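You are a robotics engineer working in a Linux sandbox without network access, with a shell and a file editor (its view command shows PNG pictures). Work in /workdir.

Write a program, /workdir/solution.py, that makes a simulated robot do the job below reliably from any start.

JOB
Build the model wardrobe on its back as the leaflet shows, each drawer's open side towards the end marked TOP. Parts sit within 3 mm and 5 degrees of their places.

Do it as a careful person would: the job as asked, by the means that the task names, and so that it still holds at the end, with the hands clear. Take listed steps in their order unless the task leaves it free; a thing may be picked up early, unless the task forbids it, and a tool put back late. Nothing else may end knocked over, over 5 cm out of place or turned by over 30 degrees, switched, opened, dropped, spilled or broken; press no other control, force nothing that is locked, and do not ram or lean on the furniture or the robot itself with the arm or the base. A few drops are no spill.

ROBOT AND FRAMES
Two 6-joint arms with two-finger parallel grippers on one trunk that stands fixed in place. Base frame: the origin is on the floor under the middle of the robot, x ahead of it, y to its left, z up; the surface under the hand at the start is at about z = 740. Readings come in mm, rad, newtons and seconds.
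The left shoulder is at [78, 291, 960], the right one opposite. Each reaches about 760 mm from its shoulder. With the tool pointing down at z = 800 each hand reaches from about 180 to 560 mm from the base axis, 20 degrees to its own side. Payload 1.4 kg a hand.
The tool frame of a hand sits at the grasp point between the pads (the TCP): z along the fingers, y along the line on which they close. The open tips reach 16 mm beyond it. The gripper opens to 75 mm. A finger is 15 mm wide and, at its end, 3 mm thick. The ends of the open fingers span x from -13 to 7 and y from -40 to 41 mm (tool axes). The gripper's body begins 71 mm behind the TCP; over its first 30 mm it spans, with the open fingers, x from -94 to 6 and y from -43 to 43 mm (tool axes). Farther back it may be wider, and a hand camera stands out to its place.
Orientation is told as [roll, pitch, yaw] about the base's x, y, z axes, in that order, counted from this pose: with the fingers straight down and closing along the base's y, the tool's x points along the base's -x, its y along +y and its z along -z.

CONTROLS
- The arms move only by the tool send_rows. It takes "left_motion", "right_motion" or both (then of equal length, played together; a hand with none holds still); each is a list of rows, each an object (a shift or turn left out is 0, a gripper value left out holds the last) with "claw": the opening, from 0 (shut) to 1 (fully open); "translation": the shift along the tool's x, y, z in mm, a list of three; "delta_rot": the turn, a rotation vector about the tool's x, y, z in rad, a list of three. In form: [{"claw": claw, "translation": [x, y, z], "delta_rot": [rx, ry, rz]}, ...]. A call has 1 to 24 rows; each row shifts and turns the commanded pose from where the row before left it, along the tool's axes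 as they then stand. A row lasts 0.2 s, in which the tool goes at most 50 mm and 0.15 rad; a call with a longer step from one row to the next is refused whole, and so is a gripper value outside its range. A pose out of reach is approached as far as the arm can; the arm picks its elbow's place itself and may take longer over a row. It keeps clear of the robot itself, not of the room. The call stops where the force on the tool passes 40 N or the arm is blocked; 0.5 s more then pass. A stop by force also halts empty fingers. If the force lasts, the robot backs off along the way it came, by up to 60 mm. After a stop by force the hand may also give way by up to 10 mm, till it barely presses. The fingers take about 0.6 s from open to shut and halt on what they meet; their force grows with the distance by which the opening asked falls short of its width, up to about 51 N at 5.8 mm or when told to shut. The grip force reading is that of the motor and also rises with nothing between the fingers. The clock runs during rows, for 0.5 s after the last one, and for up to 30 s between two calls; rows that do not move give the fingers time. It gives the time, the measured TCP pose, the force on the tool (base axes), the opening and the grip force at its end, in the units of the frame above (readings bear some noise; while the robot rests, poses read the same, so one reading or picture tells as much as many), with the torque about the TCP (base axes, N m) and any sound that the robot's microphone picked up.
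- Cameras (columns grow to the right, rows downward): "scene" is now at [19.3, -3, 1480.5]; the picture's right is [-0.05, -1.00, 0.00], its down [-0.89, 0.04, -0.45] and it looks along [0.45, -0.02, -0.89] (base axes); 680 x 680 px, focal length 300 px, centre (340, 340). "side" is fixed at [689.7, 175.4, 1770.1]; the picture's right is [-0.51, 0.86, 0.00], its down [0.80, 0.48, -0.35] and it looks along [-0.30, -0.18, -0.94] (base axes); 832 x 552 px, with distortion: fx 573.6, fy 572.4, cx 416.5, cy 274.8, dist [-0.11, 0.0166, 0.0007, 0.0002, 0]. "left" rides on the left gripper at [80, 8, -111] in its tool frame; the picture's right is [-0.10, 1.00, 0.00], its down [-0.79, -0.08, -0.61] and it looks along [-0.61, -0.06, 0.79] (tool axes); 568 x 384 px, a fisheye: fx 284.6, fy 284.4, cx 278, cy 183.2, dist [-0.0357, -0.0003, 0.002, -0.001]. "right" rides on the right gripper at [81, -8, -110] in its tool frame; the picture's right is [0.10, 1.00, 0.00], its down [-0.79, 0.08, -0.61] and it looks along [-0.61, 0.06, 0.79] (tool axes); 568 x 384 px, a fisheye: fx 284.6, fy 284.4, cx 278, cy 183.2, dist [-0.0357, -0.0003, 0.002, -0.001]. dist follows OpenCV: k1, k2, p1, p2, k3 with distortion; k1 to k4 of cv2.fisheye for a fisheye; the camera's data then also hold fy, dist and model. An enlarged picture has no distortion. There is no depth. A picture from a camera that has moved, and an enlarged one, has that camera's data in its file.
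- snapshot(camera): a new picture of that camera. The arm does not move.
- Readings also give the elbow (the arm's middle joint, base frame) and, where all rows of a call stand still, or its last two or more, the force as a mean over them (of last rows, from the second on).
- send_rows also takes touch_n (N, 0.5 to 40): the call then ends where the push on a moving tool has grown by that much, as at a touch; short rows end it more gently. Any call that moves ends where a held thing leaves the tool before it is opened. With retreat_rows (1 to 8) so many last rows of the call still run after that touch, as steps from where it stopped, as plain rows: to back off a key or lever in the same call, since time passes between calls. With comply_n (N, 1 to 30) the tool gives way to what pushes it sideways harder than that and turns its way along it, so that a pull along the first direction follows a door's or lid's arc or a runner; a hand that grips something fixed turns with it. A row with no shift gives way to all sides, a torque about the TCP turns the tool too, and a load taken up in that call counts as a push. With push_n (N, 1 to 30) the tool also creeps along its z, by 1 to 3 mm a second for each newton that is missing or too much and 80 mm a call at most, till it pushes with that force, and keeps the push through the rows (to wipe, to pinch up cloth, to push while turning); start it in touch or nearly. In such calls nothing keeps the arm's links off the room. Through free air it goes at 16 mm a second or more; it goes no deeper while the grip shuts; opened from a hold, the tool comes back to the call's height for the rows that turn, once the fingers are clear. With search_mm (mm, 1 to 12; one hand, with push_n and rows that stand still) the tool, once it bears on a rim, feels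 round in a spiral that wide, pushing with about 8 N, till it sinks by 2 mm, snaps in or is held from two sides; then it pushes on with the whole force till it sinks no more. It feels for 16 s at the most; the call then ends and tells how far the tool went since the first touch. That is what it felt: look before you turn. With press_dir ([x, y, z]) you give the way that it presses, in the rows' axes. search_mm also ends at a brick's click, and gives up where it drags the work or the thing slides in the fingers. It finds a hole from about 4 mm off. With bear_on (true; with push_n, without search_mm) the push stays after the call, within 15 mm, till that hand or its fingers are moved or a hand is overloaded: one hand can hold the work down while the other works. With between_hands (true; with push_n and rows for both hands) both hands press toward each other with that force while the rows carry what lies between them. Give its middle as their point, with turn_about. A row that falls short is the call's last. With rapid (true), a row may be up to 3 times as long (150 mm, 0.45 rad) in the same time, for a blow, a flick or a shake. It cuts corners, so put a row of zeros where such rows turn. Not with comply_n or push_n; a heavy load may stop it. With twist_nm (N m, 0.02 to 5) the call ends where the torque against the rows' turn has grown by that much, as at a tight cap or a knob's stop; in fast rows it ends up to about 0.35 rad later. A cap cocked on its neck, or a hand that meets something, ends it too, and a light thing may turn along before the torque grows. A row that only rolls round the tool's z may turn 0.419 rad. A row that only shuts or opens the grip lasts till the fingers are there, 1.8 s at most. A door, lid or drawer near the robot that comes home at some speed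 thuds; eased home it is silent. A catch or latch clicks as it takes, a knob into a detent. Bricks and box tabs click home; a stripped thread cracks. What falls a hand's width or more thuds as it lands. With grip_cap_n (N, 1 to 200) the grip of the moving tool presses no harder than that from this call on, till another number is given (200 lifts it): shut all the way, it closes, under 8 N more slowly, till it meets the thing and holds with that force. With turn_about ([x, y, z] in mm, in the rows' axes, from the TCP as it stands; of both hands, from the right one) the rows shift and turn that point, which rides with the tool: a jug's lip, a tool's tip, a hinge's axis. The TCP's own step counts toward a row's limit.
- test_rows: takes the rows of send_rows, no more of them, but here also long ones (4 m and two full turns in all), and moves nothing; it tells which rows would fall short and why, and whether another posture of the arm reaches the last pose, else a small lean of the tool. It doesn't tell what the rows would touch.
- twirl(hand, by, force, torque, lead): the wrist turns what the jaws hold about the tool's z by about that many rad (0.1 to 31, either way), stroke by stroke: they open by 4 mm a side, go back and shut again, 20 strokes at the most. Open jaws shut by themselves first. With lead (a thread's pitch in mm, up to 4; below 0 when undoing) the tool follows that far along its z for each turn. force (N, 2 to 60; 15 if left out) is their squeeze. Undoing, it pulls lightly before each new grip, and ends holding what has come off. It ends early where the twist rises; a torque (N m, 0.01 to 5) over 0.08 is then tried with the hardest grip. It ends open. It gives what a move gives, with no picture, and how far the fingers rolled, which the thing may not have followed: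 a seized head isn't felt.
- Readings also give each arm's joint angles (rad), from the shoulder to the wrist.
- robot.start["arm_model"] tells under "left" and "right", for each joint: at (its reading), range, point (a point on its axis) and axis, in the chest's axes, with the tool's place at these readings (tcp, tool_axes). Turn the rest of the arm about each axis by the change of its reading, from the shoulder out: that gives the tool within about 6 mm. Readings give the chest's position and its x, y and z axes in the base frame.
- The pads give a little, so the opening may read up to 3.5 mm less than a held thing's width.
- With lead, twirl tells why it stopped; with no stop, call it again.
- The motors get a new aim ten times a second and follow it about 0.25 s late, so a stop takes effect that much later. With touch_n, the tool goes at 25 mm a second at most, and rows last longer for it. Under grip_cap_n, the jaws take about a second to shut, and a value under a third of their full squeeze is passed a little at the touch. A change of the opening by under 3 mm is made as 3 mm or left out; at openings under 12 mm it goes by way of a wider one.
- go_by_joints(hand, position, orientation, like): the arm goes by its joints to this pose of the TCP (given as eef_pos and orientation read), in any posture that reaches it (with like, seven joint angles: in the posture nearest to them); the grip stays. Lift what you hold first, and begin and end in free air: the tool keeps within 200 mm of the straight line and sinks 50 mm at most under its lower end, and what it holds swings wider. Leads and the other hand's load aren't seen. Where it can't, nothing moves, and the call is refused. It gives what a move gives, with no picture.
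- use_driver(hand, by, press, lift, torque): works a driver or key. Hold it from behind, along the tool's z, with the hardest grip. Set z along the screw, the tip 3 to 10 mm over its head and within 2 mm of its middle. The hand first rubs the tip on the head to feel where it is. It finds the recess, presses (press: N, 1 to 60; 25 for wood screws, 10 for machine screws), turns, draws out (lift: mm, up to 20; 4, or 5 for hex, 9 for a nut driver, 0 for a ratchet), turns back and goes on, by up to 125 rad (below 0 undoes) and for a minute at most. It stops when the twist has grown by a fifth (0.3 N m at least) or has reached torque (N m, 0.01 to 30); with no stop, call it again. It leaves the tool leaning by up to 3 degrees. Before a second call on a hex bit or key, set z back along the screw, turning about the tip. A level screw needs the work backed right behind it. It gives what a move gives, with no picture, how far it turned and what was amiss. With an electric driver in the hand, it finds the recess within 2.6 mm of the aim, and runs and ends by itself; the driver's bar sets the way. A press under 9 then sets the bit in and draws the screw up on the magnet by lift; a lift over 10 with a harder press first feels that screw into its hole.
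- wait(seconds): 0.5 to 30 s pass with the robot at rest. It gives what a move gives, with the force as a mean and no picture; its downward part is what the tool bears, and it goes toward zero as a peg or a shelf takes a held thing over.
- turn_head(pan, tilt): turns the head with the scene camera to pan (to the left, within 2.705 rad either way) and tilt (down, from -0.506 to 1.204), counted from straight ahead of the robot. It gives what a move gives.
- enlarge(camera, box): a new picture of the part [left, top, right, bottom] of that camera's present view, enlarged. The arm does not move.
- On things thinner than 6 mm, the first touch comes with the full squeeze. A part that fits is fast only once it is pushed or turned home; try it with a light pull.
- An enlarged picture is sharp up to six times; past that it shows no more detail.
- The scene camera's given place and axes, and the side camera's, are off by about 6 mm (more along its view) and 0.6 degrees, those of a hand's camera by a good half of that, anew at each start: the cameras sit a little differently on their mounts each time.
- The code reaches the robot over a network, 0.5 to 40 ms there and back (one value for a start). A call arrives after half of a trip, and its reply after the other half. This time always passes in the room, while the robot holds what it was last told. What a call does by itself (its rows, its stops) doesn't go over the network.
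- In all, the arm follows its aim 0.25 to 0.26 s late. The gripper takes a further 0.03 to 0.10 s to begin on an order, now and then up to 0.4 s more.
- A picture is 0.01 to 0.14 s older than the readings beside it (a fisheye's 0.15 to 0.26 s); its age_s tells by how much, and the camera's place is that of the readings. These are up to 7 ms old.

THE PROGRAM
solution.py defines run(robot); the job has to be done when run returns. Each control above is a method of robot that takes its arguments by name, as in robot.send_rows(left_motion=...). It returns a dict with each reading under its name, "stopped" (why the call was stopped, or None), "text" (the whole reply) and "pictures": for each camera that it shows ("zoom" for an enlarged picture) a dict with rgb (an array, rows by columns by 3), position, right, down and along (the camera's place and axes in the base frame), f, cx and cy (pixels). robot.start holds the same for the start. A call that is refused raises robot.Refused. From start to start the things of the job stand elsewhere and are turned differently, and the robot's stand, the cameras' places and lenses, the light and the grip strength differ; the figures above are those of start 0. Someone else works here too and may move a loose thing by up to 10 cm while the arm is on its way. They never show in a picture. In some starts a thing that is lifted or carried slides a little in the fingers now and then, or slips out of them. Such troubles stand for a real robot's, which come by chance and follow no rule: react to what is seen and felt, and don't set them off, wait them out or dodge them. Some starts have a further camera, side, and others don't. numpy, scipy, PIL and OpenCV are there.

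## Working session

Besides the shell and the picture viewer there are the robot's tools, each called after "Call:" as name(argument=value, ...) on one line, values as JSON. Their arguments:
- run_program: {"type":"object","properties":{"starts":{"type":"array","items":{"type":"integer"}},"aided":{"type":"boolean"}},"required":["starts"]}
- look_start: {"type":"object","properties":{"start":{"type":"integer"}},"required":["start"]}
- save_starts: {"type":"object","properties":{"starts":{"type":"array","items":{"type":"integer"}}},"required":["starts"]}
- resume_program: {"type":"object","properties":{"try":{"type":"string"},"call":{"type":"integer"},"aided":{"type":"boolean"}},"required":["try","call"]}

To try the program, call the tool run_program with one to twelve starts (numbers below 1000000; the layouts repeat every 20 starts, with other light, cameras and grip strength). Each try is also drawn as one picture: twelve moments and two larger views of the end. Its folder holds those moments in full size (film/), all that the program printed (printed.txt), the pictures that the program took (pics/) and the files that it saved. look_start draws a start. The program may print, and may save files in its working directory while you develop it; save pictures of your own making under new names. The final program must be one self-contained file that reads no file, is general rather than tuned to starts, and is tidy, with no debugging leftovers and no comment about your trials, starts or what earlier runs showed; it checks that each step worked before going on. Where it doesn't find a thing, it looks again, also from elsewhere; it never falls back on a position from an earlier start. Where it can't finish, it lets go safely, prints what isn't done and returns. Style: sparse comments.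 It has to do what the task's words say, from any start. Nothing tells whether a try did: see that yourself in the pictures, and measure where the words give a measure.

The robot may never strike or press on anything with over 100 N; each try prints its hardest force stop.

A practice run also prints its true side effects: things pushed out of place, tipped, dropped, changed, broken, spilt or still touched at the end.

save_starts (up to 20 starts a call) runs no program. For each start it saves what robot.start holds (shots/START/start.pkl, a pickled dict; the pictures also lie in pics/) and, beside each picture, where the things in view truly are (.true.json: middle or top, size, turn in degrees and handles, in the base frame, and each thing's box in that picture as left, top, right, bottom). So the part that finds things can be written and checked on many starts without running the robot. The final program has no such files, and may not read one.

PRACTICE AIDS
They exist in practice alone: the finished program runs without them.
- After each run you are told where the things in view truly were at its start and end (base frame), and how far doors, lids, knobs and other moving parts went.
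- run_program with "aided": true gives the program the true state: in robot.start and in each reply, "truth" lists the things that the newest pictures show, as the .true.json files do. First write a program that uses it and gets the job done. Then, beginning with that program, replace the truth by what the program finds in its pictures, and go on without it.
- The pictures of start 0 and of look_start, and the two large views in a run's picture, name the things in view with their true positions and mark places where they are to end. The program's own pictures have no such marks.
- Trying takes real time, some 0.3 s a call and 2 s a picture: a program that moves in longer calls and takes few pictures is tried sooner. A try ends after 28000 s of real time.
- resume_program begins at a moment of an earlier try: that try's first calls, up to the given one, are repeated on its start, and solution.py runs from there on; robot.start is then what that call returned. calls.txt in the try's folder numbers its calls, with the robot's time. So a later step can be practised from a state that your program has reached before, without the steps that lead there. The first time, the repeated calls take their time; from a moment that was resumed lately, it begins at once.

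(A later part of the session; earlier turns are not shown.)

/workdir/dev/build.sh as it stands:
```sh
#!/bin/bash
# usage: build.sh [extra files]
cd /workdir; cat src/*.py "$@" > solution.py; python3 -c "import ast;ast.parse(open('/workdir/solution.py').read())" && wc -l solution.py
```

```bash
cd /workdir; cat src/f_*.py
```

```text
# ---------------------------------------------------------------- the bench as the cameras see it

REGION = (170, 790, -620, 520)
KIT = ["left rack", "right rack", "back", "stand"] + ["door"] * 2 + ["drawer"] * 3
# For each kind of thing: the turns to try, the grid's pitch and how many candidates to check.
SEARCHES = {"left rack": ((-0.4, 0.4), 4, 3), "right rack": ((-0.4, 0.4), 4, 3), "back": ((-np.pi, np.pi), 3, 3),
            "stand": ((-0.5, 0.5), 2, 3), "door": ((-np.pi, np.pi), 3, 8), "drawer": ((0, np.pi), 2, 6)}

# How far a part strays from its expected pose as a rule, and how far to search when it isn't there.
Freedom = collections.namedtuple("Freedom", "play roam")
FIXED = Freedom(sigma((0.2, 0.2, 0.05), (0.01, 0.01, 0.05)), None)
LYING = Freedom(sigma((0.5, 0.5, 0.1), (0.02, 0.02, 0.2)), sigma((5, 5, 0.01), (0.01, 0.01, 2.5)))
IN_RACK = Freedom(sigma((2, 0.4, 0.2), (1, 0.1, 0.2)), sigma((6, 0.3, 0.1), (2, 0.05, 0.1)))
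WOBBLY = Freedom(sigma((0.6, 0.4, 0.2), (1.0, 0.1, 0.2)), sigma((0.5, 0.3, 0.3), (6, 0.02, 0.1)))
SEATED = Freedom(sigma((0.6, 0.5, 0.25), (0.6, 0.1, 0.25)), sigma((1, 0.5, 4), (1, 1.5, 0.3)))


def gripped(local):
    """Between the pads a part can slide along them, and turn about the line on which they close."""
    shut = np.abs(local[1, :3]) > 0.7
    return Freedom(sigma(np.where(shut, 0.15, 0.5), np.where(shut, 0.4, 0.2)),
                   sigma(np.where(shut, 0.3, 4), np.where(shut, 3, 0.3)))


def leaning(angle):
    """How a board stands in its groove when it leans by this angle."""
    foot = -np.sign(angle) * THICK / 2
    slid = np.sign(angle) * max((DECK - BED) * np.tan(abs(angle)) - (GROOVE - THICK / 2), 0)
    return pose((0, foot + slid, 0), (angle, 0, 0)) @ pose((0, -foot, 0))


class Part(Frame):
    """A body with the pose that it is expected near, and how far it may stray from that."""

    def __init__(self, name, local, parent=None):
        super().__init__(local, parent, SHAPES[name], name)
        self.length, self.width, self.height = self.shape.hull[1] - self.shape.hull[0]
        self.seat, self.freedom, self.home = local, IN_RACK if parent else LYING, (parent, local)
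        self.place, self.step, self.facing_seen = None, None, False
        self.load = [Part(kind, flat(*at), self) for kind, *at in RACKED.get(name, [])]

    def error(self):
        return twist(inv(self.place) @ self.local)

    def expected(self):
        if self.freedom is WOBBLY:
            return self.place @ leaning(self.error()[3])
        if self.freedom is LYING:
            turn = self.local[:2, :3] @ self.seat[:2, :3].T
            shift = self.local[:2, 3] - self.seat[:2, 3]
            return moved(self.seat, np.r_[shift, 0, 0, 0, np.arctan2(turn[1, 0] - turn[0, 1], np.trace(turn))])
        return self.seat

    def rest(self, parent, freedom, seat=None):
        self.hang_on(parent)
        self.freedom, self.place = freedom, None
        self.local = self.seat = self.local if seat is None else seat

    def settle_in(self, back, place):
        self.rest(back, WOBBLY if self.name in SIDES else SEATED, place)
        self.place = place

    def seated(self):
        middle, error = (0, 0, self.height / 2), inv(self.place) @ self.local
        turn = rotvec(error) * [self.name != "rail", 1, 1]
        return np.linalg.norm(apply(error, middle) - middle) < 2.4 and np.linalg.norm(turn) < 3 * DEG

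    def corners(self):
        return apply(self.world, list(itertools.product(*self.shape.hull.T)))


class Bench:
    def __init__(self, robot):
        self.robot, self.rng = robot, np.random.default_rng(0)
        self.arms = [Arm(robot, side) for side in ("left", "right")]
        self.head = Frame(np.eye(4))
        self.eye = Frame(np.eye(4), self.head)
        self.plinth = Frame(np.eye(4), shape=PLINTH)
        self.parts, self.back = [], None
        self.missing = [Part(name, flat(0, 0, TABLE)) for name in KIT]

    def bodies(self):
        return self.parts + [self.plinth] + [b for arm in self.arms for b in [arm.hand] + arm.links]

    def obstacles(self, *but):
        return [b for b in self.parts + [self.plinth] if b not in but]

    def build_corners(self, margin=0):
        spans = (-128 - margin, 128 + margin), (-115 - margin, 115 + margin), (10, 80)
        return apply(self.back.world, list(itertools.product(*spans)))

    def face_table(self):
        self.robot.turn_head(pan=0.0, tilt=1.08)
        picture = self.robot.snapshot(camera="scene")["pictures"]["scene"]
        self.head.local = camera_pose(picture)
        self.whole = View(picture, self.eye)

    def overhead(self, points):
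        """An enlarged picture from the head that shows the points."""
        uv = self.whole.project(points)
        side = int(np.clip(np.ptp(uv, axis=0).max() + 10, 114, 680))
        left, top = np.clip((uv.min(0) + uv.max(0) - side) / 2, 0, 680 - side).astype(int).tolist()
        picture = self.robot.enlarge(camera="scene", box=[left, top, left + side, top + side])["pictures"]["zoom"]
        self.head.local = camera_pose(picture)
        return View(picture, self.eye)

    def tiles(self):
        ys = np.linspace(REGION[2], REGION[3], 4)
        return [self.overhead(np.array(list(itertools.product(xs, (y0 - 15, y1 + 15), (TABLE, TABLE + 70)))))
                for xs in ((REGION[0], 560), (440, REGION[1])) for y0, y1 in zip(ys, ys[1:])]

    def in_view(self, views):
        def shows(view, part):
            uv = view.project(part.corners())
            return (uv.max(0) > 0).all() and (uv.min(0) < view.size).all()
        return [p for p in self.parts if any(shows(v, p) for v in views)]

    def adjust(self, views, loose=None, prior=None):
        """Fit all that the views show; loose widens the play of what may have moved."""
        wanted = self.in_view(views)
        spread = {p: p.freedom.play for p in wanted} | (loose or {})
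        return Fit(views, wanted, self.bodies(), spread, {p: p.expected() for p in wanted} | (prior or {}))

    def hunt(self, views, frame, spread, reach=30):
        """Search for one frame by the edges that move with it."""
        wanted = [p for p in self.in_view(views) if any((frame in p.chain()) != (frame in v.frame.chain()) for v in views)]
        search(views, wanted, self.bodies(), {frame: spread}, self.rng, reach)

    def improve(self, fit, views, frame, spread, loose, prior, coarse=False):
        """Search for a frame, and keep the new fit if clearly more edges agree with it."""
        before = {f: f.local for f in fit.frames + [frame]}
        if coarse:
            self.hunt([v.halved() for v in views], frame, spread, 45)
        self.hunt(views, frame, spread / (3 if coarse else 1), 40)
        trial = self.adjust(views, loose | {frame: spread / 2}, prior | {frame: frame.local})
        dev.log("      improve", frame.name, fit.worth(), trial.worth(), offset(before[frame], frame.local) * [1, 1, 1, 57, 57, 57])  # dev
        sunk = isinstance(frame, Part) and frame.place is not None and frame.error()[2] < -1.5
        if trial.worth() > fit.worth() + 12 and not sunk:
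            if isinstance(frame, Part) and frame.freedom is not LYING and frame.freedom is not WOBBLY:
                frame.seat = frame.local
            prior[frame] = frame.expected() if isinstance(frame, Part) else frame.local
            return trial
        for f, T in before.items():
            f.local = T
        return fit

    def review(self, fit, views, loose, prior, suspects=()):
        """Search for the parts that don't show where they are expected."""
        for part in sorted(self.in_view(views), key=lambda p: len(p.chain())):
            share, found = fit.support(part)
            doubtful = share < (0.6 if part.freedom is SEATED else 0.8) and fit.tried(part) - found > 14
            if part.freedom.roam is not None and (part in suspects or doubtful):
                fit = self.improve(fit, views, part, part.freedom.roam, loose, prior)
        return fit

    def observe(self, arm, points, suspects=(), learn=False):
        """Look with the head and the hand, and bring the hand and all that is in view up to date."""
        dev.before(self, arm, points, suspects, learn)  # dev
        views = top, own = self.overhead(points), arm.view()
        guess = arm.hand.local
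        doubt = np.repeat(np.linalg.norm(arm.drift.predict(arm.read)[1].reshape(2, 3), axis=1) / 1.4, 3)
        loose, prior = {arm.hand: doubt * 1.5 if learn else sigma(1.2, 0.35)}, {arm.hand: guess}
        if doubt[0] > 3:
            self.hunt([own.halved()], arm.hand, doubt * 0.7, 45)
        if learn:
            self.hunt([own], arm.hand, sigma(1.8, 0.5))
        fit = self.adjust(views, loose, prior)
        if fit.support(view=own)[0] < 0.7:
            fit = self.improve(fit, views, arm.hand, sigma(1.8, 0.5), loose, prior)
        fit = self.review(fit, views, loose, prior, suspects)
        if fit.support(view=own)[0] < 0.6:
            fit = self.review(self.improve(fit, views, arm.hand, np.maximum(doubt, sigma(5, 1.5)), loose, prior, True), views, loose, prior)
        share, found = fit.support(view=own)
        dev.observed(self, arm, fit, top, own, guess)  # dev
        if share < 0.55 or found < 60:
            arm.hand.local = guess
            raise Trouble("the hand camera's picture doesn't match the bench")
        if arm.held and np.abs(twist(inv(arm.held.seat) @ arm.held.local) / arm.held.freedom.play).max() > 2.5:
            arm.held.seat = arm.held.local
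        arm.sighted(learn)
        return fit

    def calibrate(self, arm):
        """Find where the camera sits on the hand, by the open fingers in its picture."""
        tips, mount = Frame(np.eye(4), arm.hand, FINGERTIPS), arm.eye.local
        view = arm.view()
        search([view], [tips], [tips], {arm.eye: sigma(2.5, 0.3)}, self.rng)
        fit = Fit([view], [tips], [tips], {arm.eye: sigma(3, 0.35)}, {arm.eye: mount})
        arm.calibrated = fit.support()[0] > 0.6
        dev.log("mount", arm.side, fit.support(), offset(mount, arm.eye.local))  # dev
        if not arm.calibrated:
            arm.eye.local = mount

    def tint(self, views, part, points):
        """How yellow the part looks at some points of its own."""
        points, values = apply(part.world, points), []
        for view in views:
            uv = view.project(points)
            uv = uv[view.inside(uv) & ~hidden(view.frame.world[:3, 3], points, self.bodies())]
            _, green, blue = view.picture["rgb"][tuple(uv.round().astype(int).T[::-1])].astype(float).T
            values.extend((green - blue) / (green + blue + 1))
        return np.median(values) if values else np.nan

    def has_handle(self, views, part):
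        """Whether a brass handle stands where the model has it."""
        top = part.height - 14
        y, reach = (-15, 22) if part.name == "door" else (0, 13)
        xs = np.linspace(-reach, reach, 7)
        handle = [(x, y + dy, part.height) for x in xs for dy in (-1.5, 1.5)]
        face = [(x * 2.4, dy, top) for x in xs[[0, 1, 5, 6]] for dy in (-10, 0, 10)]
        return self.tint(views, part, handle) > self.tint(views, part, face) + 0.06

    def shows(self, fit, views, part, share, whole=False):
        support, found = fit.support(None if whole else part)
        return support > share and found > 20 and (part.name not in HANDLED or self.has_handle(views, part))

    def discover(self, views, root):
        """Put root where the views show it, at its present height and tilt, with all that hangs on it."""
        yaws, cell, tries = SEARCHES.get(root.name, ((-np.pi, np.pi), 2, 4))
        group = [p for p in self.parts if root in p.chain()]
        others = [b for b in self.bodies() if b not in group]
        kept, best = root.local, None
        tall = root.name.endswith("rack")
        for T in Survey(views, REGION, others, cell).spot(root, group[tall:], tries, yaws):
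            root.local = T
            spread = {root: sigma((3, 3, 0.3 if self.back else 4), (0.3, 0.3, 1.5))}
            search(views, group, self.bodies(), spread, self.rng, 14)
            fit = Fit(views, group, self.bodies(), spread)
            if self.shows(fit, views, root, best[0] if best else 0.55 if root.name in KIT else 0.8, True):
                best = fit.support()[0], root.local
        root.local = best[1] if best else kept
        dev.log("discover", root.name, best and best[0], root.local[:3, 3], heading(root.local) / DEG)  # dev
        return best is not None

    def is_near(self, views, part, spread):
        """Whether the views show the part about where it is put."""
        self.hunt(views, part, spread, 45)
        if part.freedom is not LYING and part.freedom is not WOBBLY:
            part.seat = part.local
        fit = self.adjust(views, {part: spread})
        dev.log("near?", part.name, fit.support(part), part.local[:3, 3])  # dev
        return self.shows(fit, views, part, 0.78)

    def find(self, views, part):
        """Look for a thing in its place in the build, in its rack, and standing on the table or the back panel."""
        if part.step is not None:
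            part.settle_in(self.back, STEPS[part.step][1])
            if self.is_near(views, part, part.freedom.roam):
                return True
        if part.home[0]:
            part.rest(part.home[0], IN_RACK, part.home[1])
            if self.is_near(views, part, IN_RACK.roam * [3, 1, 1, 1, 1, 1]):
                return True
        for height in (0, DECK)[:1 + (part.step is not None)]:
            part.rest(None, LYING, flat(0, 0, TABLE + height))
            if self.discover(views, part):
                return True
        return False

    def lose(self, part):
        self.parts.remove(part)
        self.missing.append(part)
        part.facing_seen = False

    def confirm(self, part):
        """Count a loose part as lost unless the head sees it where it should be."""
        views = [self.overhead(part.corners())]
        if not self.shows(self.review(self.adjust(views), views, {}, {}, [part]), views, part, 0.7):
            self.lose(part)

    def take_stock(self, views):
        """Look in the views for every thing that is missing."""
        for part in list(self.missing):
            self.parts += [part] + part.load
            if not self.find(views, part):
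                del self.parts[-1 - len(part.load):]
                continue
            self.missing.remove(part)
            if part.name == "back":
                self.back = part
                roots = {p: sigma((20, 20, 0.01), (0.002, 0.002, 5)) for p in self.parts if p.parent is None}
                self.adjust(views, roots | {self.eye: sigma(6, 0.6)})
            if part.name == "drawer" and part.place is None:
                self.tell_facing(views, part)
        self.adjust(views)
        for part in self.parts:
            if part.name in RACKED:
                part.rest(None, FIXED, part.expected())

    def find_build(self):
        """Bring the back panel's pose up to date; tells whether the head sees it."""
        views = [self.overhead(self.build_corners(25))]
        for spread in (1, 3, 10):
            self.hunt(views, self.back, sigma((spread, spread, 0.01), (0.01, 0.01, spread / 3)), 45)
            fit = self.adjust(views, {self.back: sigma((10, 10, 0.05), (0.02, 0.02, 3))})
            if fit.support(self.back)[0] > 0.75:
                return True
        return self.discover(self.tiles(), self.back)

    def check_build(self):
        """Bring the built parts up to date from the head's view, and return those that are there."""
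        views = [self.overhead(self.build_corners())]
        placed = [p for p in self.parts if p.place is not None]
        fit = self.review(self.adjust(views), views, {}, {}, [p for p in placed if p.name in SIDES])
        dev.shown(fit, views[0])  # dev
        dev.log("built", *["%.2f/%d" % fit.support(p) for p in placed])  # dev
        for part in placed:
            if fit.support(part)[0] < 0.35 and fit.tried(part) > 30:
                dev.log("GONE", part.name)  # dev
                self.lose(part)
        return [p for p in placed if p in self.parts]

    def tell_facing(self, views, drawer):
        """Settle which side of a drawer is open; tells whether one of its sides showed well enough for that."""
        start, counts = drawer.local, []
        for turn in (0, np.pi):
            drawer.local = start @ flat(0, 0, 0, turn)
            fit = Fit(views, [drawer], self.bodies(), {drawer: sigma(0.3, 0.3)})
            counts.append((fit.tried(drawer), fit.support(drawer)[1], turn))
        shut, shown = sorted(counts)
        more = shown[0] - shut[0]
        share = (shown[1] - shut[1]) / max(more, 1)
        dev.log("facing", more, share, shown[2])  # dev
        drawer.local = start @ flat(0, 0, 0, (shown if share > 0.4 else shut)[2])
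        return more >= 20 and not 0.3 < share < 0.55
```

```bash
cd /workdir; cat src/g_*.py
```

```text
# ---------------------------------------------------------------- grips and routes

CRUISE = TABLE + 106
Grip = collections.namedtuple("Grip", "arm tool width cost")


def opening(width):
    return round(min(width + 19, OPEN))


def parting(width):
    return round(min(width + 11, OPEN))


@functools.cache
def holds(name):
    """Tool poses in a part's frame by which it can be held, each with the width gripped and a cost."""
    length, width, height = np.diff(SHAPES[name].hull, axis=0)[0]
    if name == "drawer":
        ways = [((0, 0, height - 11.5), turn, 31.8 if turn else 7.5, 3.0 * turn) for turn in (0, 1)]
    elif name == "door":
        ways = [((0, -14.95, height - 11.5), 0, 7.5, 0.0)]
    else:
        tip = -3 if name == "rail" else height - (28 if height > 60 else 24)
        ways = [((u, 0, tip), 0, width, abs(u) / 18) for u in (0, -10, 10, -25, 25, -45, 45) if abs(u) < length / 4]
    found = []
    for (point, turn, across, cost), flip, lean in itertools.product(ways, (0, 2), range(-60, 61, 10)):
        tool = pose(r=(0, 0, (turn + flip) * ACROSS)) @ pose(r=(0, lean * DEG, 0)) @ DOWN
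        tips = apply(tool, [(-4.5, 0, 16), (7, 0, 16), (-1, 0, 9)])
        tool[:3, 3] = point - np.r_[tips[2, :2], tips[:2, 2].min()]
        found.append((tool, across, cost + (lean / 14) ** 2))
    return found


def lifted(tool, lowest):
    """The tool raised until what lies lowest below it is at cruising height."""
    return shifted(tool, UP * max(CRUISE - lowest, 0))


def strain(arm, *tools):
    """A cost for coming near the joints' limits."""
    room = min(arm.linkage.room(T) for T in tools)
    return np.inf if room < 0.1 else 12 * max(0.35 - room, 0)


def strain_at(grip, where, tilted=None):
    tool = where @ grip.tool
    return strain(grip.arm, tool, lifted(tool if tilted is None else tilted @ grip.tool, where[2, 3]))


def sweep(arm, A, B, early=0.0):
    """Poses from A to B that swing the wrist round the shoulder and turn the tool about the vertical."""
    link = arm.linkage
    a, b = link.angles(A), link.angles(B)
    D = B[:3, :3] @ A[:3, :3].T
    guess = b[0] + b[5] - a[0] - a[5]
    turn = guess + wrap(np.arctan2(D[1, 0] - D[0, 1], D[0, 0] + D[1, 1]) - guess)
    ends = [apply(T, link.wrist) - link.base for T in (A, B)]
    polar = np.array([(np.hypot(x, y), np.arctan2(y, x), z) for x, y, z in ends])
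    count = int(max(np.linalg.norm(ends[1] - ends[0]) / 28, abs(turn) / 0.09, np.linalg.norm(rotvec(D)) / 0.09)) + 2
    path = []
    for s in ease(count):
        t = s + early * s * (1 - s)
        T = flat(0, 0, 0, turn * t) @ blend(A, flat(0, 0, 0, -turn) @ B, t)
        radius, swing, z = polar[0] + s * (polar[1] - polar[0])
        T[:3, 3] = link.base + [radius * np.cos(swing), radius * np.sin(swing), z] - T[:3, :3] @ link.wrist
        path.append(T)
    return path


class Planner:
    def __init__(self, bench):
        self.bench = bench

    def room_for(self, grip, part, where, gap):
        """How clear the open hand is of everything when it holds the part at where."""
        points, margins = hand_skin(gap)
        points = apply(where @ grip.tool, points)
        ghost = Frame(where, shape=part.shape)
        free = clearance(points, margins, self.bench.obstacles(part), 6)
        return min(free, 4 + clearance(points, margins - 3, [ghost]), (points[:, 2] - margins).min() - TABLE + 4)

    def grips(self, part, places, gap_for, among=None):
        """The grips that work at one of the places, cheapest first, each with its best place."""
        among = among or [Grip(arm, *hold) for arm in self.bench.arms for hold in holds(part.name)]
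        rated = [(grip.cost + strain_at(grip, *where), k, j) for k, grip in enumerate(among) for j, where in enumerate(places)]
        found = []
        for cost, k, j in sorted(r for r in rated if r[0] < np.inf):
            grip = among[k]
            if sum(g.arm is grip.arm and g.tool[:3, 1] @ grip.tool[:3, 1] > 0.9 for g, _ in found) < 8:
                room = self.room_for(grip, part, places[j][0], gap_for(grip.width))
                if room > 1:
                    found.append((grip._replace(cost=cost + (6 - room) / 2), places[j][0]))
        return sorted(found, key=lambda f: f[0].cost)

    def goals(self, part, place):
        """The poses in which the part may end, each with the pose in which it is tilted to go in."""
        back, dip = self.bench.back.world, np.sign(place[1, 3] - DIVIDER_Y) * (part.name in BETWEEN) * 15 / part.length
        ways = [place] + [place @ flat(0, 0, 0, np.pi)] * (part.name in REVERSIBLE)
        return [(back @ way, back @ moved(way, np.array([0, 0, 0, dip, 0, 0]))) for way in ways]

    def direct(self, part, place):
        """The cheapest grip that takes the part from where it is to its place."""
        goals, best = self.goals(part, place), None
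        every = [Grip(arm, *hold) for arm in self.bench.arms for hold in holds(part.name)]
        rated = [(g.cost + strain_at(g, part.world) + strain_at(g, *goal), k, j)
                 for k, g in enumerate(every) for j, goal in enumerate(goals)]
        for cost, k, j in sorted(rated):
            if cost >= (best.cost if best else np.inf):
                break
            grip = every[k]
            room = min(self.room_for(grip, part, part.world, opening(grip.width)),
                       self.room_for(grip, part, goals[j][0], parting(grip.width)))
            if room > 1 and (best is None or cost + (6 - room) / 2 < best.cost):
                best = grip._replace(cost=cost + (6 - room) / 2)
        return best

    def rests(self, part):
        """Sets of spots where the part might stand while the grip on it is changed: the back panel, then the table."""
        back, yaws = self.bench.back.world, np.arange(0, 360, 15) * DEG
        if part.name in WALLS:
            spots = [flat(x, y, DECK, a) for x in (-40, 0, 40) for y in (-40, 10, 50) for a in yaws]
            feet = [apply(T, [(s * part.length / 2, 0, 0) for s in (-0.6, 0.6)]) for T in spots]
            yield [back @ T for T, ends in zip(spots, feet)
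                   if np.abs(ends[:, :2]).max() < 98 and np.abs(ends[:, 1] - DIVIDER_Y).min() > 12]
        spots = [flat(x, y, TABLE, a) for x in (255, 295, 380, 460) for y in range(-470, 471, 45) for a in yaws[::2]]
        yield [T for T in spots if np.abs(apply(T, part.shape.hull)[:, 0] - 380).max() < 175]

    def via_rest(self, part, place, firsts):
        """The cheapest of the first grips with a spot from which a second grip reaches the place."""
        seconds = firsts if place is None else [g for g, _ in self.grips(part, self.goals(part, place), parting)]
        firsts, seconds, shell, best = few(firsts), few(seconds), skin([part.shape.hull], 12), None
        if not firsts or not seconds:
            return None
        for spots in self.rests(part):
            options = []
            for spot in spots:
                pair = [min((g.cost + strain_at(g, spot), k) for k, g in enumerate(gs)) for gs in (firsts, seconds)]
                options.append((pair[0][0] + pair[1][0], firsts[pair[0][1]], seconds[pair[1][1]], spot))
            for cost, first, second, spot in sorted(options, key=lambda o: o[0]):
                if cost >= (best[0] if best else np.inf):
                    break
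                others = self.bench.obstacles(part, *[self.bench.back] * int(spot[2, 3] > TABLE + 5))
                space = clearance(apply(spot, shell), np.zeros(len(shell)), others, 30)
                if space > 10 and min(self.room_for(g, part, spot, opening(g.width)) for g in (first, second)) > 3:
                    cost += (30 - space) / 10
                    best = min(best or (np.inf,), (cost, first, spot), key=lambda o: o[0])
            if best:
                return best

    def resting_spot(self, part, place, grip):
        plan = self.via_rest(part, place, [grip]) or self.via_rest(part, None, [grip])
        if not plan:
            raise Trouble(f"there is no room to set the {part.name} down")
        return plan[2]

    def first_grip(self, part, place):
        direct = self.direct(part, place)
        if direct and direct.cost < 9:
            return direct
        staged = self.via_rest(part, place, [g for g, _ in self.grips(part, [[part.world]], opening)])
        if staged and (not direct or staged[0] + 5 < direct.cost):
            return staged[1]._replace(cost=staged[0] + 5)
        return direct

    def route(self, arm, goal):
        """A path up, across and down that keeps the hand and its load clear."""
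        start, part = arm.hand.local, arm.held
        points, margins = hand_skin(round(arm.gap))
        if part:
            shell = apply(part.local, skin([part.shape.hull], 15))
            points, margins = np.r_[points, shell], np.r_[margins, np.full(len(shell), 9.0)]
        others, best = self.bench.obstacles(part), None
        ends = [lifted(T, apply(T, points)[:, 2].min()) for T in (start, goal)]
        for rise, early in itertools.product(((0, 0), (70, 0), (0, 70), (70, 70)), (0, -1, 1)):
            A, B = (shifted(T, UP * h) for T, h in zip(ends, rise))
            across = sweep(arm, A, B, early)
            reach = min(arm.linkage.room(T) for T in [A] + across)
            free = min(clearance(apply(T, points), margins, others, 3) for T in across[:-1])
            worth = min(free, 100 * reach + 5)
            if best is None or worth > best[0]:
                best = worth, [start] + straight(start, A) + across + straight(B, goal)
            if worth >= 3:
                break
        if best[0] < -6:
            raise Trouble("there is no clear way for the hand")
        return best[1]


def few(grips):
    """The three cheapest grips of each hand and way round."""
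    kept = []
    for grip in grips:
        if sum(g.arm is grip.arm and g.tool[:3, 1] @ grip.tool[:3, 1] > 0.9 for g in kept) < 3:
            kept.append(grip)
    return kept
```

```bash
cd /workdir; sed -n 1,300p src/h_*.py
```

```text
# ---------------------------------------------------------------- handling parts

ANY = np.inf


class Handler:
    """Moves the arms about, one at a time, and picks parts up and sets them down."""

    def __init__(self, bench):
        self.bench, self.planner, self.active = bench, Planner(bench), None

    def park(self, arm):
        y = 520 if arm.side == "left" else -560
        arm.follow(self.planner.route(arm, flat(250, y, 1000) @ DOWN))
        self.active = None

    def travel(self, arm, goal, gap=None):
        if self.active not in (None, arm):
            self.park(self.active)
        self.active = arm
        if gap is not None and abs(gap - arm.gap) > 2:
            arm.grip(gap)
        arm.follow(self.planner.route(arm, goal))

    def step_back(self):
        """Take the working arm out of the head's view of the build."""
        if arm := self.active:
            y = 330 if arm.side == "left" else -370
            swing = np.arctan2(y - arm.linkage.base[1], 320 - arm.linkage.base[0])
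            roll = np.clip(arm.linkage.angles(arm.hand.local)[5], -1.2, 1.2)
            self.travel(arm, flat(320, y, 930, swing + roll) @ DOWN)

    def rise(self, arm, pace=8.0):
        """Go straight up until the hand and its load are above the build's height."""
        lowest = apply(arm.hand.local, hand_skin(round(arm.gap))[0])[:, 2].min()
        if arm.held:
            lowest = min(lowest, arm.held.corners()[:, 2].min())
        if lowest < CRUISE - 8:
            arm.line(shifted(arm.hand.local, UP * (CRUISE - 5 - lowest)), pace)

    def look_at_build(self, arm, suspects=(), learn=False):
        return self.bench.observe(arm, self.bench.build_corners(), suspects, learn)

    def look_at(self, arm, part, suspects=(), learn=False):
        return self.bench.observe(arm, part.corners(), suspects, learn)

    def warm_up(self, arm):
        """Calibrate the hand and its camera over the back panel."""
        x, y = self.bench.back.world[:2, 3]
        side = 1 if arm.side == "left" else -1
        for dy, z, yaw in ((60, 170, 0), (30, 130, -50), (90, 140, 25)):
            if len(arm.drift.marks) < 3 or not arm.calibrated:
                self.travel(arm, within_reach(arm, flat(min(x, 390), y + side * dy, TABLE + z, side * yaw * DEG) @ DOWN), OPEN)
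                if not arm.calibrated:
                    self.bench.calibrate(arm)
                self.look_at_build(arm, learn=True)
        arm.warm = True

    def draw_near(self):
        """Hook a groove with the shut fingers and pull the back panel within easy reach."""
        bench, back = self.bench, self.bench.back
        racks = [p.world[1, 3] for p in bench.parts if p.name.endswith("rack")]
        goal = np.array([348.0, np.mean(racks), TABLE])
        for _ in range(4):
            pull = goal - back.world[:3, 3]
            dev.log("pull", pull, heading(back.world) / DEG)  # dev
            if pull[0] > -14:
                return
            hooks = [back.world @ flat(0, 0, 0, k * ACROSS) @ flat(-(SIDE_Y if k % 2 else END_X), 0, BED + 17.5) for k in range(4)]
            arm = self.active or bench.arms[0]
            hook = inv(back.world) @ min(hooks, key=lambda T: T[0, 3])
            hook = hook @ flat(0, 0, 0, -ACROSS if arm.side == "left" else ACROSS) @ DOWN
            self.travel(arm, shifted(back.world @ hook, UP * 40), 0)
            for height in (12, 10, 0):
                self.look_at_build(arm, learn=True)
                arm.line(shifted(back.world @ hook, UP * height), 6, free=height > 0)
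                if height:
                    arm.trim(shifted(back.world @ hook, UP * height), np.diag(1 / sigma(1, 1.5)))
            start, kept = arm.hand.local, back.local
            arm.line(shifted(back.world @ hook, pull * (1 + 10 / np.linalg.norm(pull))), 5, free=False)
            dev.log("pulled", arm.force, offset(start, arm.hand.local), offset(arm.read, arm.command))  # dev
            back.local = shifted(kept, (arm.hand.local[:3, 3] - start[:3, 3]) * [1, 1, 0])
            arm.relax()
            arm.line(shifted(arm.hand.local, UP * 45))
            if not bench.find_build():
                raise Trouble("the back panel didn't follow the hand")

    def pick(self, part, grip):
        arm, planned = grip.arm, part.world
        if not arm.warm:
            self.warm_up(arm)
        above = part.corners()[:, 2].max() - (part.world @ grip.tool)[2, 3] + 24
        self.travel(arm, shifted(part.world @ grip.tool, UP * (above + 27)), opening(grip.width))
        for k, height in enumerate((above, 0, 0, 0, 0)):
            fit = self.look_at(arm, part, [part] * (k == 0), learn=k == 0)
            miss = offset(arm.hand.local, part.world @ grip.tool)
            dev.log("pick", part.name, height, fit.support(part), miss * [1, 1, 1, 57, 57, 57])  # dev
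            if fit.support(part)[0] < 0.5 or np.linalg.norm(offset(planned, part.world)[:3]) > 20:
                raise Trouble(f"the {part.name} is not where it was")
            if np.abs(miss / sigma(1.6, 1)).max() < 1 or k == 4:
                break
            where = shifted(part.world @ grip.tool, UP * height)
            if k < 2:
                arm.line(where, 8)
            arm.trim(where, np.diag(1 / sigma((1, 1, 1.3) if k else 2.5, 0.8)))
        arm.relax()
        arm.grip(0)
        dev.log("gripped", arm.gap)  # dev
        if not grip.width - 4.5 < arm.gap < grip.width + 2:
            raise Trouble(f"the fingers missed the {part.name}")
        held = centred(inv(arm.hand.local) @ part.world, grip.tool)
        part.rest(arm.hand, gripped(held), held)
        arm.held, arm.held_width = part, grip.width
        arm.line(shifted(arm.hand.local, UP * 20), 5, free=False)
        self.rise(arm, 12)
        fit = self.look_at(arm, part, [part], learn=True)
        dev.log("lifted", fit.support(part), twist(part.local @ grip.tool) * [1, 1, 1, 57, 57, 57])  # dev
        if fit.support(part)[0] < 0.5:
            raise Trouble(f"the {part.name} is not seen in the hand")

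    def let_go(self, arm):
        arm.relax()
        arm.held.rest(None, SEATED)
        arm.held = None
        arm.grip(parting(arm.held_width))

    def set_down(self, arm, spot):
        part = arm.held
        self.travel(arm, shifted(spot, UP * 25) @ inv(part.local))
        self.look_at(arm, part, [part], learn=True)
        for height in (4, -1.5, -2.5, -3.5, -4.5):
            where = shifted(spot, UP * height) @ inv(part.local)
            arm.line(where, 4, free=height > 0)
            if height > 0:
                arm.trim(where, np.diag(1 / sigma((4, 4, 1.5), (0.5, 0.5, 3))))
            self.look_at(arm, part)
            miss = twist(inv(spot) @ part.world)
            dev.log("set down", height, miss * [1, 1, 1, 57, 57, 57])  # dev
            if miss[2] < 0.9 and np.abs(miss[3:5]).max() < 1.5 * DEG:
                break
        self.let_go(arm)
        part.rest(None, LYING, flat(*part.local[:2, 3], spot[2, 3], heading(part.local)))
        self.rise(arm)

    def check_facing(self, arm):
        """Show a broad side of the drawer in the hand to the head, to see which side is open."""
        bench, part = self.bench, arm.held
        for x, skew in ((330, 0), (380, 25), (380, -25)):
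            shows = [flat(x, -130, CRUISE, (turn + skew) * DEG) @ inv(part.local) for turn in (90, -90)]
            self.travel(arm, within_reach(arm, max(shows, key=arm.linkage.room)))
            self.look_at_build(arm, [part], learn=True)
            if bench.tell_facing([bench.overhead(part.corners())], part):
                part.seat = part.local
                part.facing_seen = True
                return
        raise Trouble("the drawer's open side doesn't show")


def centred(held, tool):
    """A part's pose in the hand once the shut fingers have squared it up between them."""
    miss = twist(held @ tool) * [1, 0, 1, 0, 1, 0]
    return pose(miss[:3], miss[3:]) @ inv(tool)


# ---------------------------------------------------------------- putting a part in

class Insertion:
    """A held part on its way into its opening, one end first.

    Lengths count from that end of the opening toward the other, and heights from the opening's edge.
    A goal is the inset of the first end and the heights of both.
    """

    def __init__(self, handler, arm, place, end):
        self.handler, self.arm, self.back = handler, arm, handler.bench.back
        self.part = part = arm.held
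        self.place, self.length = place, part.length
        self.corner = flat(end * part.length / 2, 0, 0, np.pi * (end > 0))
        self.depth = (DECK if part.name in SIDES else RIM) - place[2, 3]
        self.mouth = shifted(place, UP * self.depth) @ self.corner
        self.walls = [self.wall_at(x) for x in (0, part.length)]
        self.firm = self.walls[0] is None or self.walls[0].name not in SIDES
        self.aside = 0.0

    def wall_at(self, x):
        for wall in self.handler.bench.parts:
            if wall.place is not None and wall.name in WALLS and self.part.name not in SIDES:
                if box_distance(apply(inv(wall.place) @ self.mouth, [(x, 0, -1)]), wall.shape.hull[None]) < 1.5:
                    return wall

    def strays(self):
        """How far each end of the opening lies from its drawn place."""
        out = np.zeros((2, 3))
        for k, wall in enumerate(self.walls):
            if wall:
                point = (k * self.length, 0, 0)
                out[k] = apply(inv(self.mouth) @ wall.local @ inv(wall.place) @ self.mouth, point) - point
        return out * [1, self.part.name not in HANDLED, 0]

    def tips(self):
        return apply(self.part.world @ self.corner, [(0, 0, 0), (self.length, 0, 0)])

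    def ends(self):
        """Where the two lower ends of the part are, each from its end of the opening."""
        return apply(inv(self.back.world @ self.mouth), self.tips()) - [(0, 0, 0), (self.length, 0, 0)] - self.strays()

    def inset(self):
        return self.ends()[0, 0] + self.strays()[0, 0]

    def tool(self, inset, first, second, sway=0.0):
        a, b = self.strays()[:, 1] + self.aside + sway
        turn = pose(r=(0, 0, (b - a) / self.length)) @ pose(r=(0, np.arcsin((first - second) / self.length), 0))
        return self.back.world @ self.mouth @ pose((inset, a, first)) @ turn @ inv(self.part.local @ self.corner)

    def awkwardness(self):
        tool = self.tool(5, 20, 33)
        return 100 * (not self.firm) + min(strain(self.arm, tool), 50) + np.arccos(-tool[2, 2])

    def weights(self, along, sideways, height=1.8):
        """Scales for the tool's errors, from tolerances at the part's two ends."""
        axes, levers = (self.back.world @ self.mouth)[:3, :3].T, self.tips() - self.arm.hand.local[:3, 3]
        rows = [(0, 0, along), (0, 1, sideways[0]), (1, 1, sideways[1]), (0, 2, height), (1, 2, height)]
        return np.array([np.r_[axes[a], np.cross(levers[k], axes[a])] / within for k, a, within in rows]
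                        + [np.r_[0, 0, 0, axes[0]] / (0.8 * DEG)])

    def look(self, *what):
        self.handler.look_at_build(self.arm)
        dev.log(*what, self.ends().ravel(), self.strays()[:, :2].ravel(), self.arm.force)  # dev
        return self.ends()

    def check_walls(self):
        for wall in self.walls:
            if wall and wall.name in SIDES and abs(wall.error()[3]) > 5 * DEG:
                raise Trouble(f"the {wall.name} leans")

    def line_up(self, goal, sideways, touching=False):
        """Bring the part to a goal, with its ends in line within these tolerances."""
        for attempt in range(4):
            where = self.tool(*goal)
            if not attempt:
                self.arm.line(where, 3, free=not touching)
            self.arm.trim(where, self.weights(ANY if touching else 1.3, sideways), free=not touching)
            ends = self.look("line up", goal)
            if ((np.abs(ends[:, 1] - self.aside) < np.multiply(sideways, 1.3) + 0.1 * attempt).all()
                    and (touching or abs(self.inset() - goal[0]) < 2) and np.abs(ends[:, 2] - goal[1:]).max() < 3):
                break
        self.check_walls()

    def work_in(self, goal, watch, passed):
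        """Press toward a goal, feeling from side to side with the watched ends, until the part has passed."""
        sway = np.zeros(2)
        for attempt in range(4):
            where = self.tool(*goal, sway)
            self.arm.slide(where, 0.5) if attempt else self.arm.line(where, 2, free=False)
            ends = self.look("work in", goal, sway)
            if passed(ends):
                return True
            off = ends[watch, 1] - self.aside
            sway[watch] = -np.sign(off + 0.25 * np.sign(sway[watch])) * (1.8 + 0.9 * attempt)
        return False

    def gate(self, before, beyond, watch, passed, within=0.4):
        """Take the watched ends past an edge; while the second end is watched, the first is in touch."""
        touching = 1 in watch
        sideways = [within if k in watch else ANY if touching else 1.5 for k in (0, 1)]
        for _ in range(4):
            self.line_up(before, sideways, touching)
            if passed(self.ends()) or self.work_in(beyond, watch, passed):
                return
        raise Trouble(f"the {self.part.name} doesn't go in")

    def lower(self, inset, height):
        self.arm.line(self.tool(inset, height, height), 4, free=False)
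        return self.look("down", height)

    def bottom_out(self, inset):
        self.lower(inset, -self.depth / 2)
        ends = self.lower(inset, 0.5 - self.depth)
        for attempt in range(4):
            if ends[:, 2].max() < 2.5 - self.depth:
                break
            sway = -np.sign(ends[:, 1]) * 1.5 * attempt
            self.arm.slide(self.tool(inset, *[-self.depth - 1 - attempt] * 2, sway), 1)
            ends = self.look("bottom", sway)
        if ends[:, 2].max() > 5 - self.depth:
            raise Trouble(f"the {self.part.name} sticks")

    def into_groove(self):
        self.gate((5, 3, 10), (5, -4.5, 6), [0], lambda e: e[0, 2] < -1.5)
        self.gate((-2, -3, 4), (-2.5, -7, -7), [1], lambda e: e[:, 2].max() < -3.5)

    def into_slots(self):
        first, second = (-1.0, -2.0) if self.firm else (0.5, -0.7)
        self.line_up((7, 6, 21), (2, 2))
        self.gate((6, -6, 9), (first, -6, 9), [0], lambda e: e[0, 0] < 2.1 and e[0, 2] < -1.5)
        self.gate((second, -6, 5), (second, -8, -5), [1], lambda e: e[:, 2].max() < -1.5)
        if self.firm:
            return self.bottom_out(-1.5)
```

```bash
cd /workdir; sed -n 301,540p src/h_*.py
```

```text
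        # Low down, a push on a side would lever it over: the board slides the last of the way by itself.
        for height in (-28, -44):
            self.lower(0, height)
            for _ in range(3):
                if abs(self.inset()) > 0.8:
                    self.arm.trim(self.tool(0, height, height), self.weights(0.5, (1.5, 1.5), 3), free=False)
                    self.look("centre")
            self.check_walls()
        self.arm.slide(self.tool(0, -54, -54), 3)
        if self.look("down", -54)[:, 2].max() > -45:
            raise Trouble(f"the {self.part.name} sticks")

    def into_bay(self):
        self.gate((5, 4, 15), (5, -5, 6), [0], lambda e: e[0, 2] < -1.5, 0.8)
        self.gate((-2, -5, 5), (-2, -6, -4), [1], lambda e: e[:, 2].max() < -1.5, 0.8)
        self.gate((-1.5, -5, -3), (-1.5, -18, -15), [0, 1], lambda e: e[:, 2].max() < -11, 0.5)
        self.bottom_out(-1.5)

    def onto_shelves(self):
        """Lay a door down a little off its place, on its neighbour if it has one, and slide it home."""
        outward, first = np.sign(self.mouth[1, 1]), self.mouth[1, 3] < HANGING_Y
        self.aside, rests = (3.5 * outward, -self.depth) if first else (-3.0 * outward, 3.8 - self.depth)
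        self.gate((6, 4, 16), (6, rests + 1, 7), [0], lambda e: e[0, 2] < -2, 1.0)
        self.gate((-2, rests + 1, 4), (-2, rests - 1, rests - 2), [1], lambda e: e[:, 2].max() < -2.5, 1.0)
        self.aside = 0.0
        for attempt in range(6):
            reach = -(1.5 + attempt) if first else 0.5 + 0.6 * attempt
            self.arm.slide(self.tool(-0.5, -0.5 - self.depth, -0.5 - self.depth, reach * outward), 0.8)
            ends = self.look("door", reach)
            if (ends[:, 1] * outward).max() < 0.2 if first else (ends[:, 1] * outward).min() > -0.6:
                break

    def carry_out(self):
        handler, arm, part = self.handler, self.arm, self.part
        handler.travel(arm, self.tool(6, 22, 35))
        handler.look_at_build(arm, [part], learn=True)
        dev.log("hover", self.ends().ravel())  # dev
        ways = {"drawer": self.into_bay, "door": self.onto_shelves} | dict.fromkeys(SIDES, self.into_groove)
        ways.get(part.name, self.into_slots)()
        handler.let_go(arm)
        part.settle_in(self.back, self.place)
        self.settle()
        handler.rise(arm)

    def settle(self):
        """See the part seated; rock a wall between the parted fingers until it has dropped into its groove."""
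        arm, part = self.arm, self.part
        middle = arm.hand.local
        for attempt in range(4):
            fit = self.handler.look_at_build(arm, [part])
            dev.log("settle", part.name, fit.support(part), part.error() * [1, 1, 1, 57, 57, 57])  # dev
            if part.seated() or part.name in SIDES or part.name not in WALLS:
                return
            middle = moved(middle, np.r_[middle[:3, 1] * apply(inv(middle), part.corners())[:, 1].mean(), 0, 0, 0])
            reach = (arm.gap - arm.held_width) / 2 + 2.5 + attempt
            for aside in (reach, -reach, 0):
                arm.line(middle @ pose((0, aside, 0)), 1.5, free=False)


# ---------------------------------------------------------------- the job

class Job(Handler):
    def __init__(self, bench):
        super().__init__(bench)
        self.target, self.upset, self.ready = None, False, False
        self.setbacks = collections.Counter()

    def open_steps(self):
        done = {p.step for p in self.bench.parts if p.place is not None}
        return [k for k in range(len(STEPS)) if k not in done]

    def prepare(self):
        bench = self.bench
        for arm in bench.arms:
            self.park(arm)
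        bench.face_table()
        for name in ("left rack", "right rack", "back"):
            self.seek(name)
        self.warm_up(bench.arms[0])
        self.draw_near()
        self.ready = True

    def lookouts(self):
        """Sets of pictures of the table: the head's first, then each hand's from several places."""
        if self.active:
            self.park(self.active)
        yield self.bench.tiles()
        for arm, side in zip(self.bench.arms, (1, -1)):
            for x, y in ((300, 330), (470, 200), (380, 480), (380, 30)):
                if not arm.held:
                    self.travel(arm, within_reach(arm, flat(x, side * y, TABLE + 230) @ DOWN), OPEN)
                    yield [arm.view(wide=True)]

    def seek(self, name):
        """Look for a kind of thing until one that is not yet built in is known."""
        lookouts = self.lookouts()
        while not any(p.name == name and p.place is None for p in self.bench.parts):
            views = next(lookouts, None)
            if views is None:
                raise Trouble(f"no {name} is to be seen")
            self.bench.take_stock(views)

    def fetch(self, step):
        name, place = STEPS[step]
        self.seek(name)
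        free = [p for p in self.bench.parts if p.name == name and p.place is None]
        plans = [(p, self.planner.first_grip(p, place)) for p in [p for p in free if p.step == step] or free]
        self.target = free[0]
        if not any(grip for _, grip in plans):
            raise Trouble(f"no hand can take the {name} where it is")
        self.target, grip = min((plan for plan in plans if plan[1]), key=lambda plan: plan[1].cost)
        dev.log("PLAN", name, grip.arm.side, grip.cost, grip.tool[:3, 3], grip.tool[:3, 2], grip.tool[:3, 1])  # dev
        self.target.step = step
        self.pick(self.target, grip)
        return grip.arm

    def advance(self):
        """Put the next part in, or stand it where a better grip on it is to be had."""
        bench, planner = self.bench, self.planner
        arm = next((a for a in bench.arms if a.held), None) or self.fetch(self.open_steps()[0])
        part, place = arm.held, STEPS[arm.held.step][1]
        if part.name == "drawer" and not part.facing_seen:
            self.check_facing(arm)
        grip = Grip(arm, inv(part.local), arm.held_width, 0.0)
        if fitting := planner.grips(part, planner.goals(part, place), parting, [grip]):
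            place = inv(bench.back.world) @ fitting[0][1]
            min((Insertion(self, arm, place, end) for end in (-1, 1)), key=Insertion.awkwardness).carry_out()
            self.inspect()
        else:
            self.set_down(arm, planner.resting_spot(part, place, grip))

    def inspect(self):
        """Check all that is built; stand leaning sides up, and mark what is out of its place as still to do."""
        bench = self.bench
        for _ in range(4):
            self.step_back()
            placed = bench.check_build()
            leaning = [p for p in placed if p.name in SIDES and abs(p.error()[3]) > 2 * DEG]
            if not leaning:
                break
            self.straighten(max(leaning, key=lambda p: abs(p.error()[3])))
        for part in placed:
            if not part.seated():
                dev.log("UNSEATED", part.name, part.error() * [1, 1, 1, 57, 57, 57])  # dev
                part.rest(bench.back, SEATED)
                self.setbacks[part.step] += 1

    def straighten(self, side):
        """Push a leaning side upright with the shut fingers."""
        way = np.sign(side.error()[3])

        def beside(hold, angle, gap, height):
            top = apply(leaning(angle), (0, 0, side.height))[1]
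            return self.bench.back.world @ side.place @ pose((0, top - way * (THICK / 2 + 4.5 + gap), side.height + height)) @ hold

        holds = [pose((x, 0, 0), (0, 0, turn)) @ pose(r=(0, lean * DEG, 0)) @ DOWN @ pose((0, 0, -16))
                 for x in (-30, 0, 30) for turn in (0, np.pi) for lean in (-15, 0, 15)]
        arm, hold = max(itertools.product([a for a in self.bench.arms if not a.held], holds),
                        key=lambda o: o[0].linkage.room(beside(o[1], 0, 0, 25)))
        if not arm.warm:
            self.warm_up(arm)
        self.travel(arm, beside(hold, side.error()[3], 5, 25), 0)
        for height in (7, -8):
            self.look_at_build(arm, [side], learn=height > 0)
            arm.line(beside(hold, side.error()[3], 5, height), 5)
            arm.trim(beside(hold, side.error()[3], 5, height), np.diag(1 / sigma(2, 2)))
        for angle in (1, 0, -1):
            arm.line(beside(hold, angle * way * DEG, 0, -8), 2, free=False)
            self.look_at_build(arm, [side])
            dev.log("straighten", side.error() * [1, 1, 1, 57, 57, 57], arm.force)  # dev
            if side.error()[3] * way < 1.2 * DEG:
                break
        arm.line(beside(hold, 0, 4, -8), 4)
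        self.rise(arm)

    def free_hand(self, arm):
        """After trouble: find out what the hand holds, and take it up and out of the work."""
        arm.relax()
        if part := arm.held:
            arm.grip(0)
            if not arm.grasps():
                arm.held = None
                self.bench.lose(part)
        elif 1.5 < arm.gap < OPEN and arm.shut:
            arm.grip(min(arm.gap + 10, OPEN))
        self.rise(arm, 5)

    def recover(self):
        bench = self.bench
        for arm in bench.arms:
            self.free_hand(arm)
        if self.active:
            self.park(self.active)
        if bench.back and not bench.find_build():
            raise Trouble("the back panel is not to be seen")
        if self.target in bench.parts and self.target.place is None and not any(a.held for a in bench.arms):
            bench.confirm(self.target)
        if bench.missing:
            bench.take_stock(bench.tiles())
        if self.ready:
            self.inspect()
            if len(self.open_steps()) == len(STEPS) and not any(a.held for a in bench.arms):
                self.draw_near()
        self.upset = False

    def build(self):
        while steps := self.open_steps() or self.upset * [len(STEPS)]:
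            if self.setbacks[steps[0]] > 6 or len(STEPS) - len(steps) >= dev.opts.get("upto", 99):
                return
            dev.checkpoint(self, (steps[0], self.upset))  # dev
            try:
                self.recover() if self.upset else self.advance() if self.ready else self.prepare()
                self.setbacks[steps[0]] += 0.2
            except Trouble as trouble:
                dev.log("TROUBLE", trouble)  # dev
                print(f"Setback: {trouble}.")
                self.setbacks[steps[0]] += 1
                self.upset = True

    def finish(self):
        """Leave both hands empty and clear of the work, and say what is not done."""
        for arm in self.bench.arms:
            try:
                self.free_hand(arm)
                if part := arm.held:
                    self.set_down(arm, self.planner.resting_spot(part, None, Grip(arm, inv(part.local), arm.held_width, 0.0)))
                self.park(arm)
            except Trouble as trouble:
                print(f"The {arm.side} hand is not clear: {trouble}.")
        undone = [STEPS[k][0] for k in self.open_steps()]
        print("Not done: " + ", ".join(undone) + "." if undone else "The wardrobe is built.")


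def run(robot):
    job = Job(Bench(robot))
    job.build()
    job.finish()
```

```bash
cd /workdir; dev/build.sh dev/devtools.py; echo '{"upto":17,"limit":2700}' > dev/cfg.json
```

```text
2095 solution.py
```

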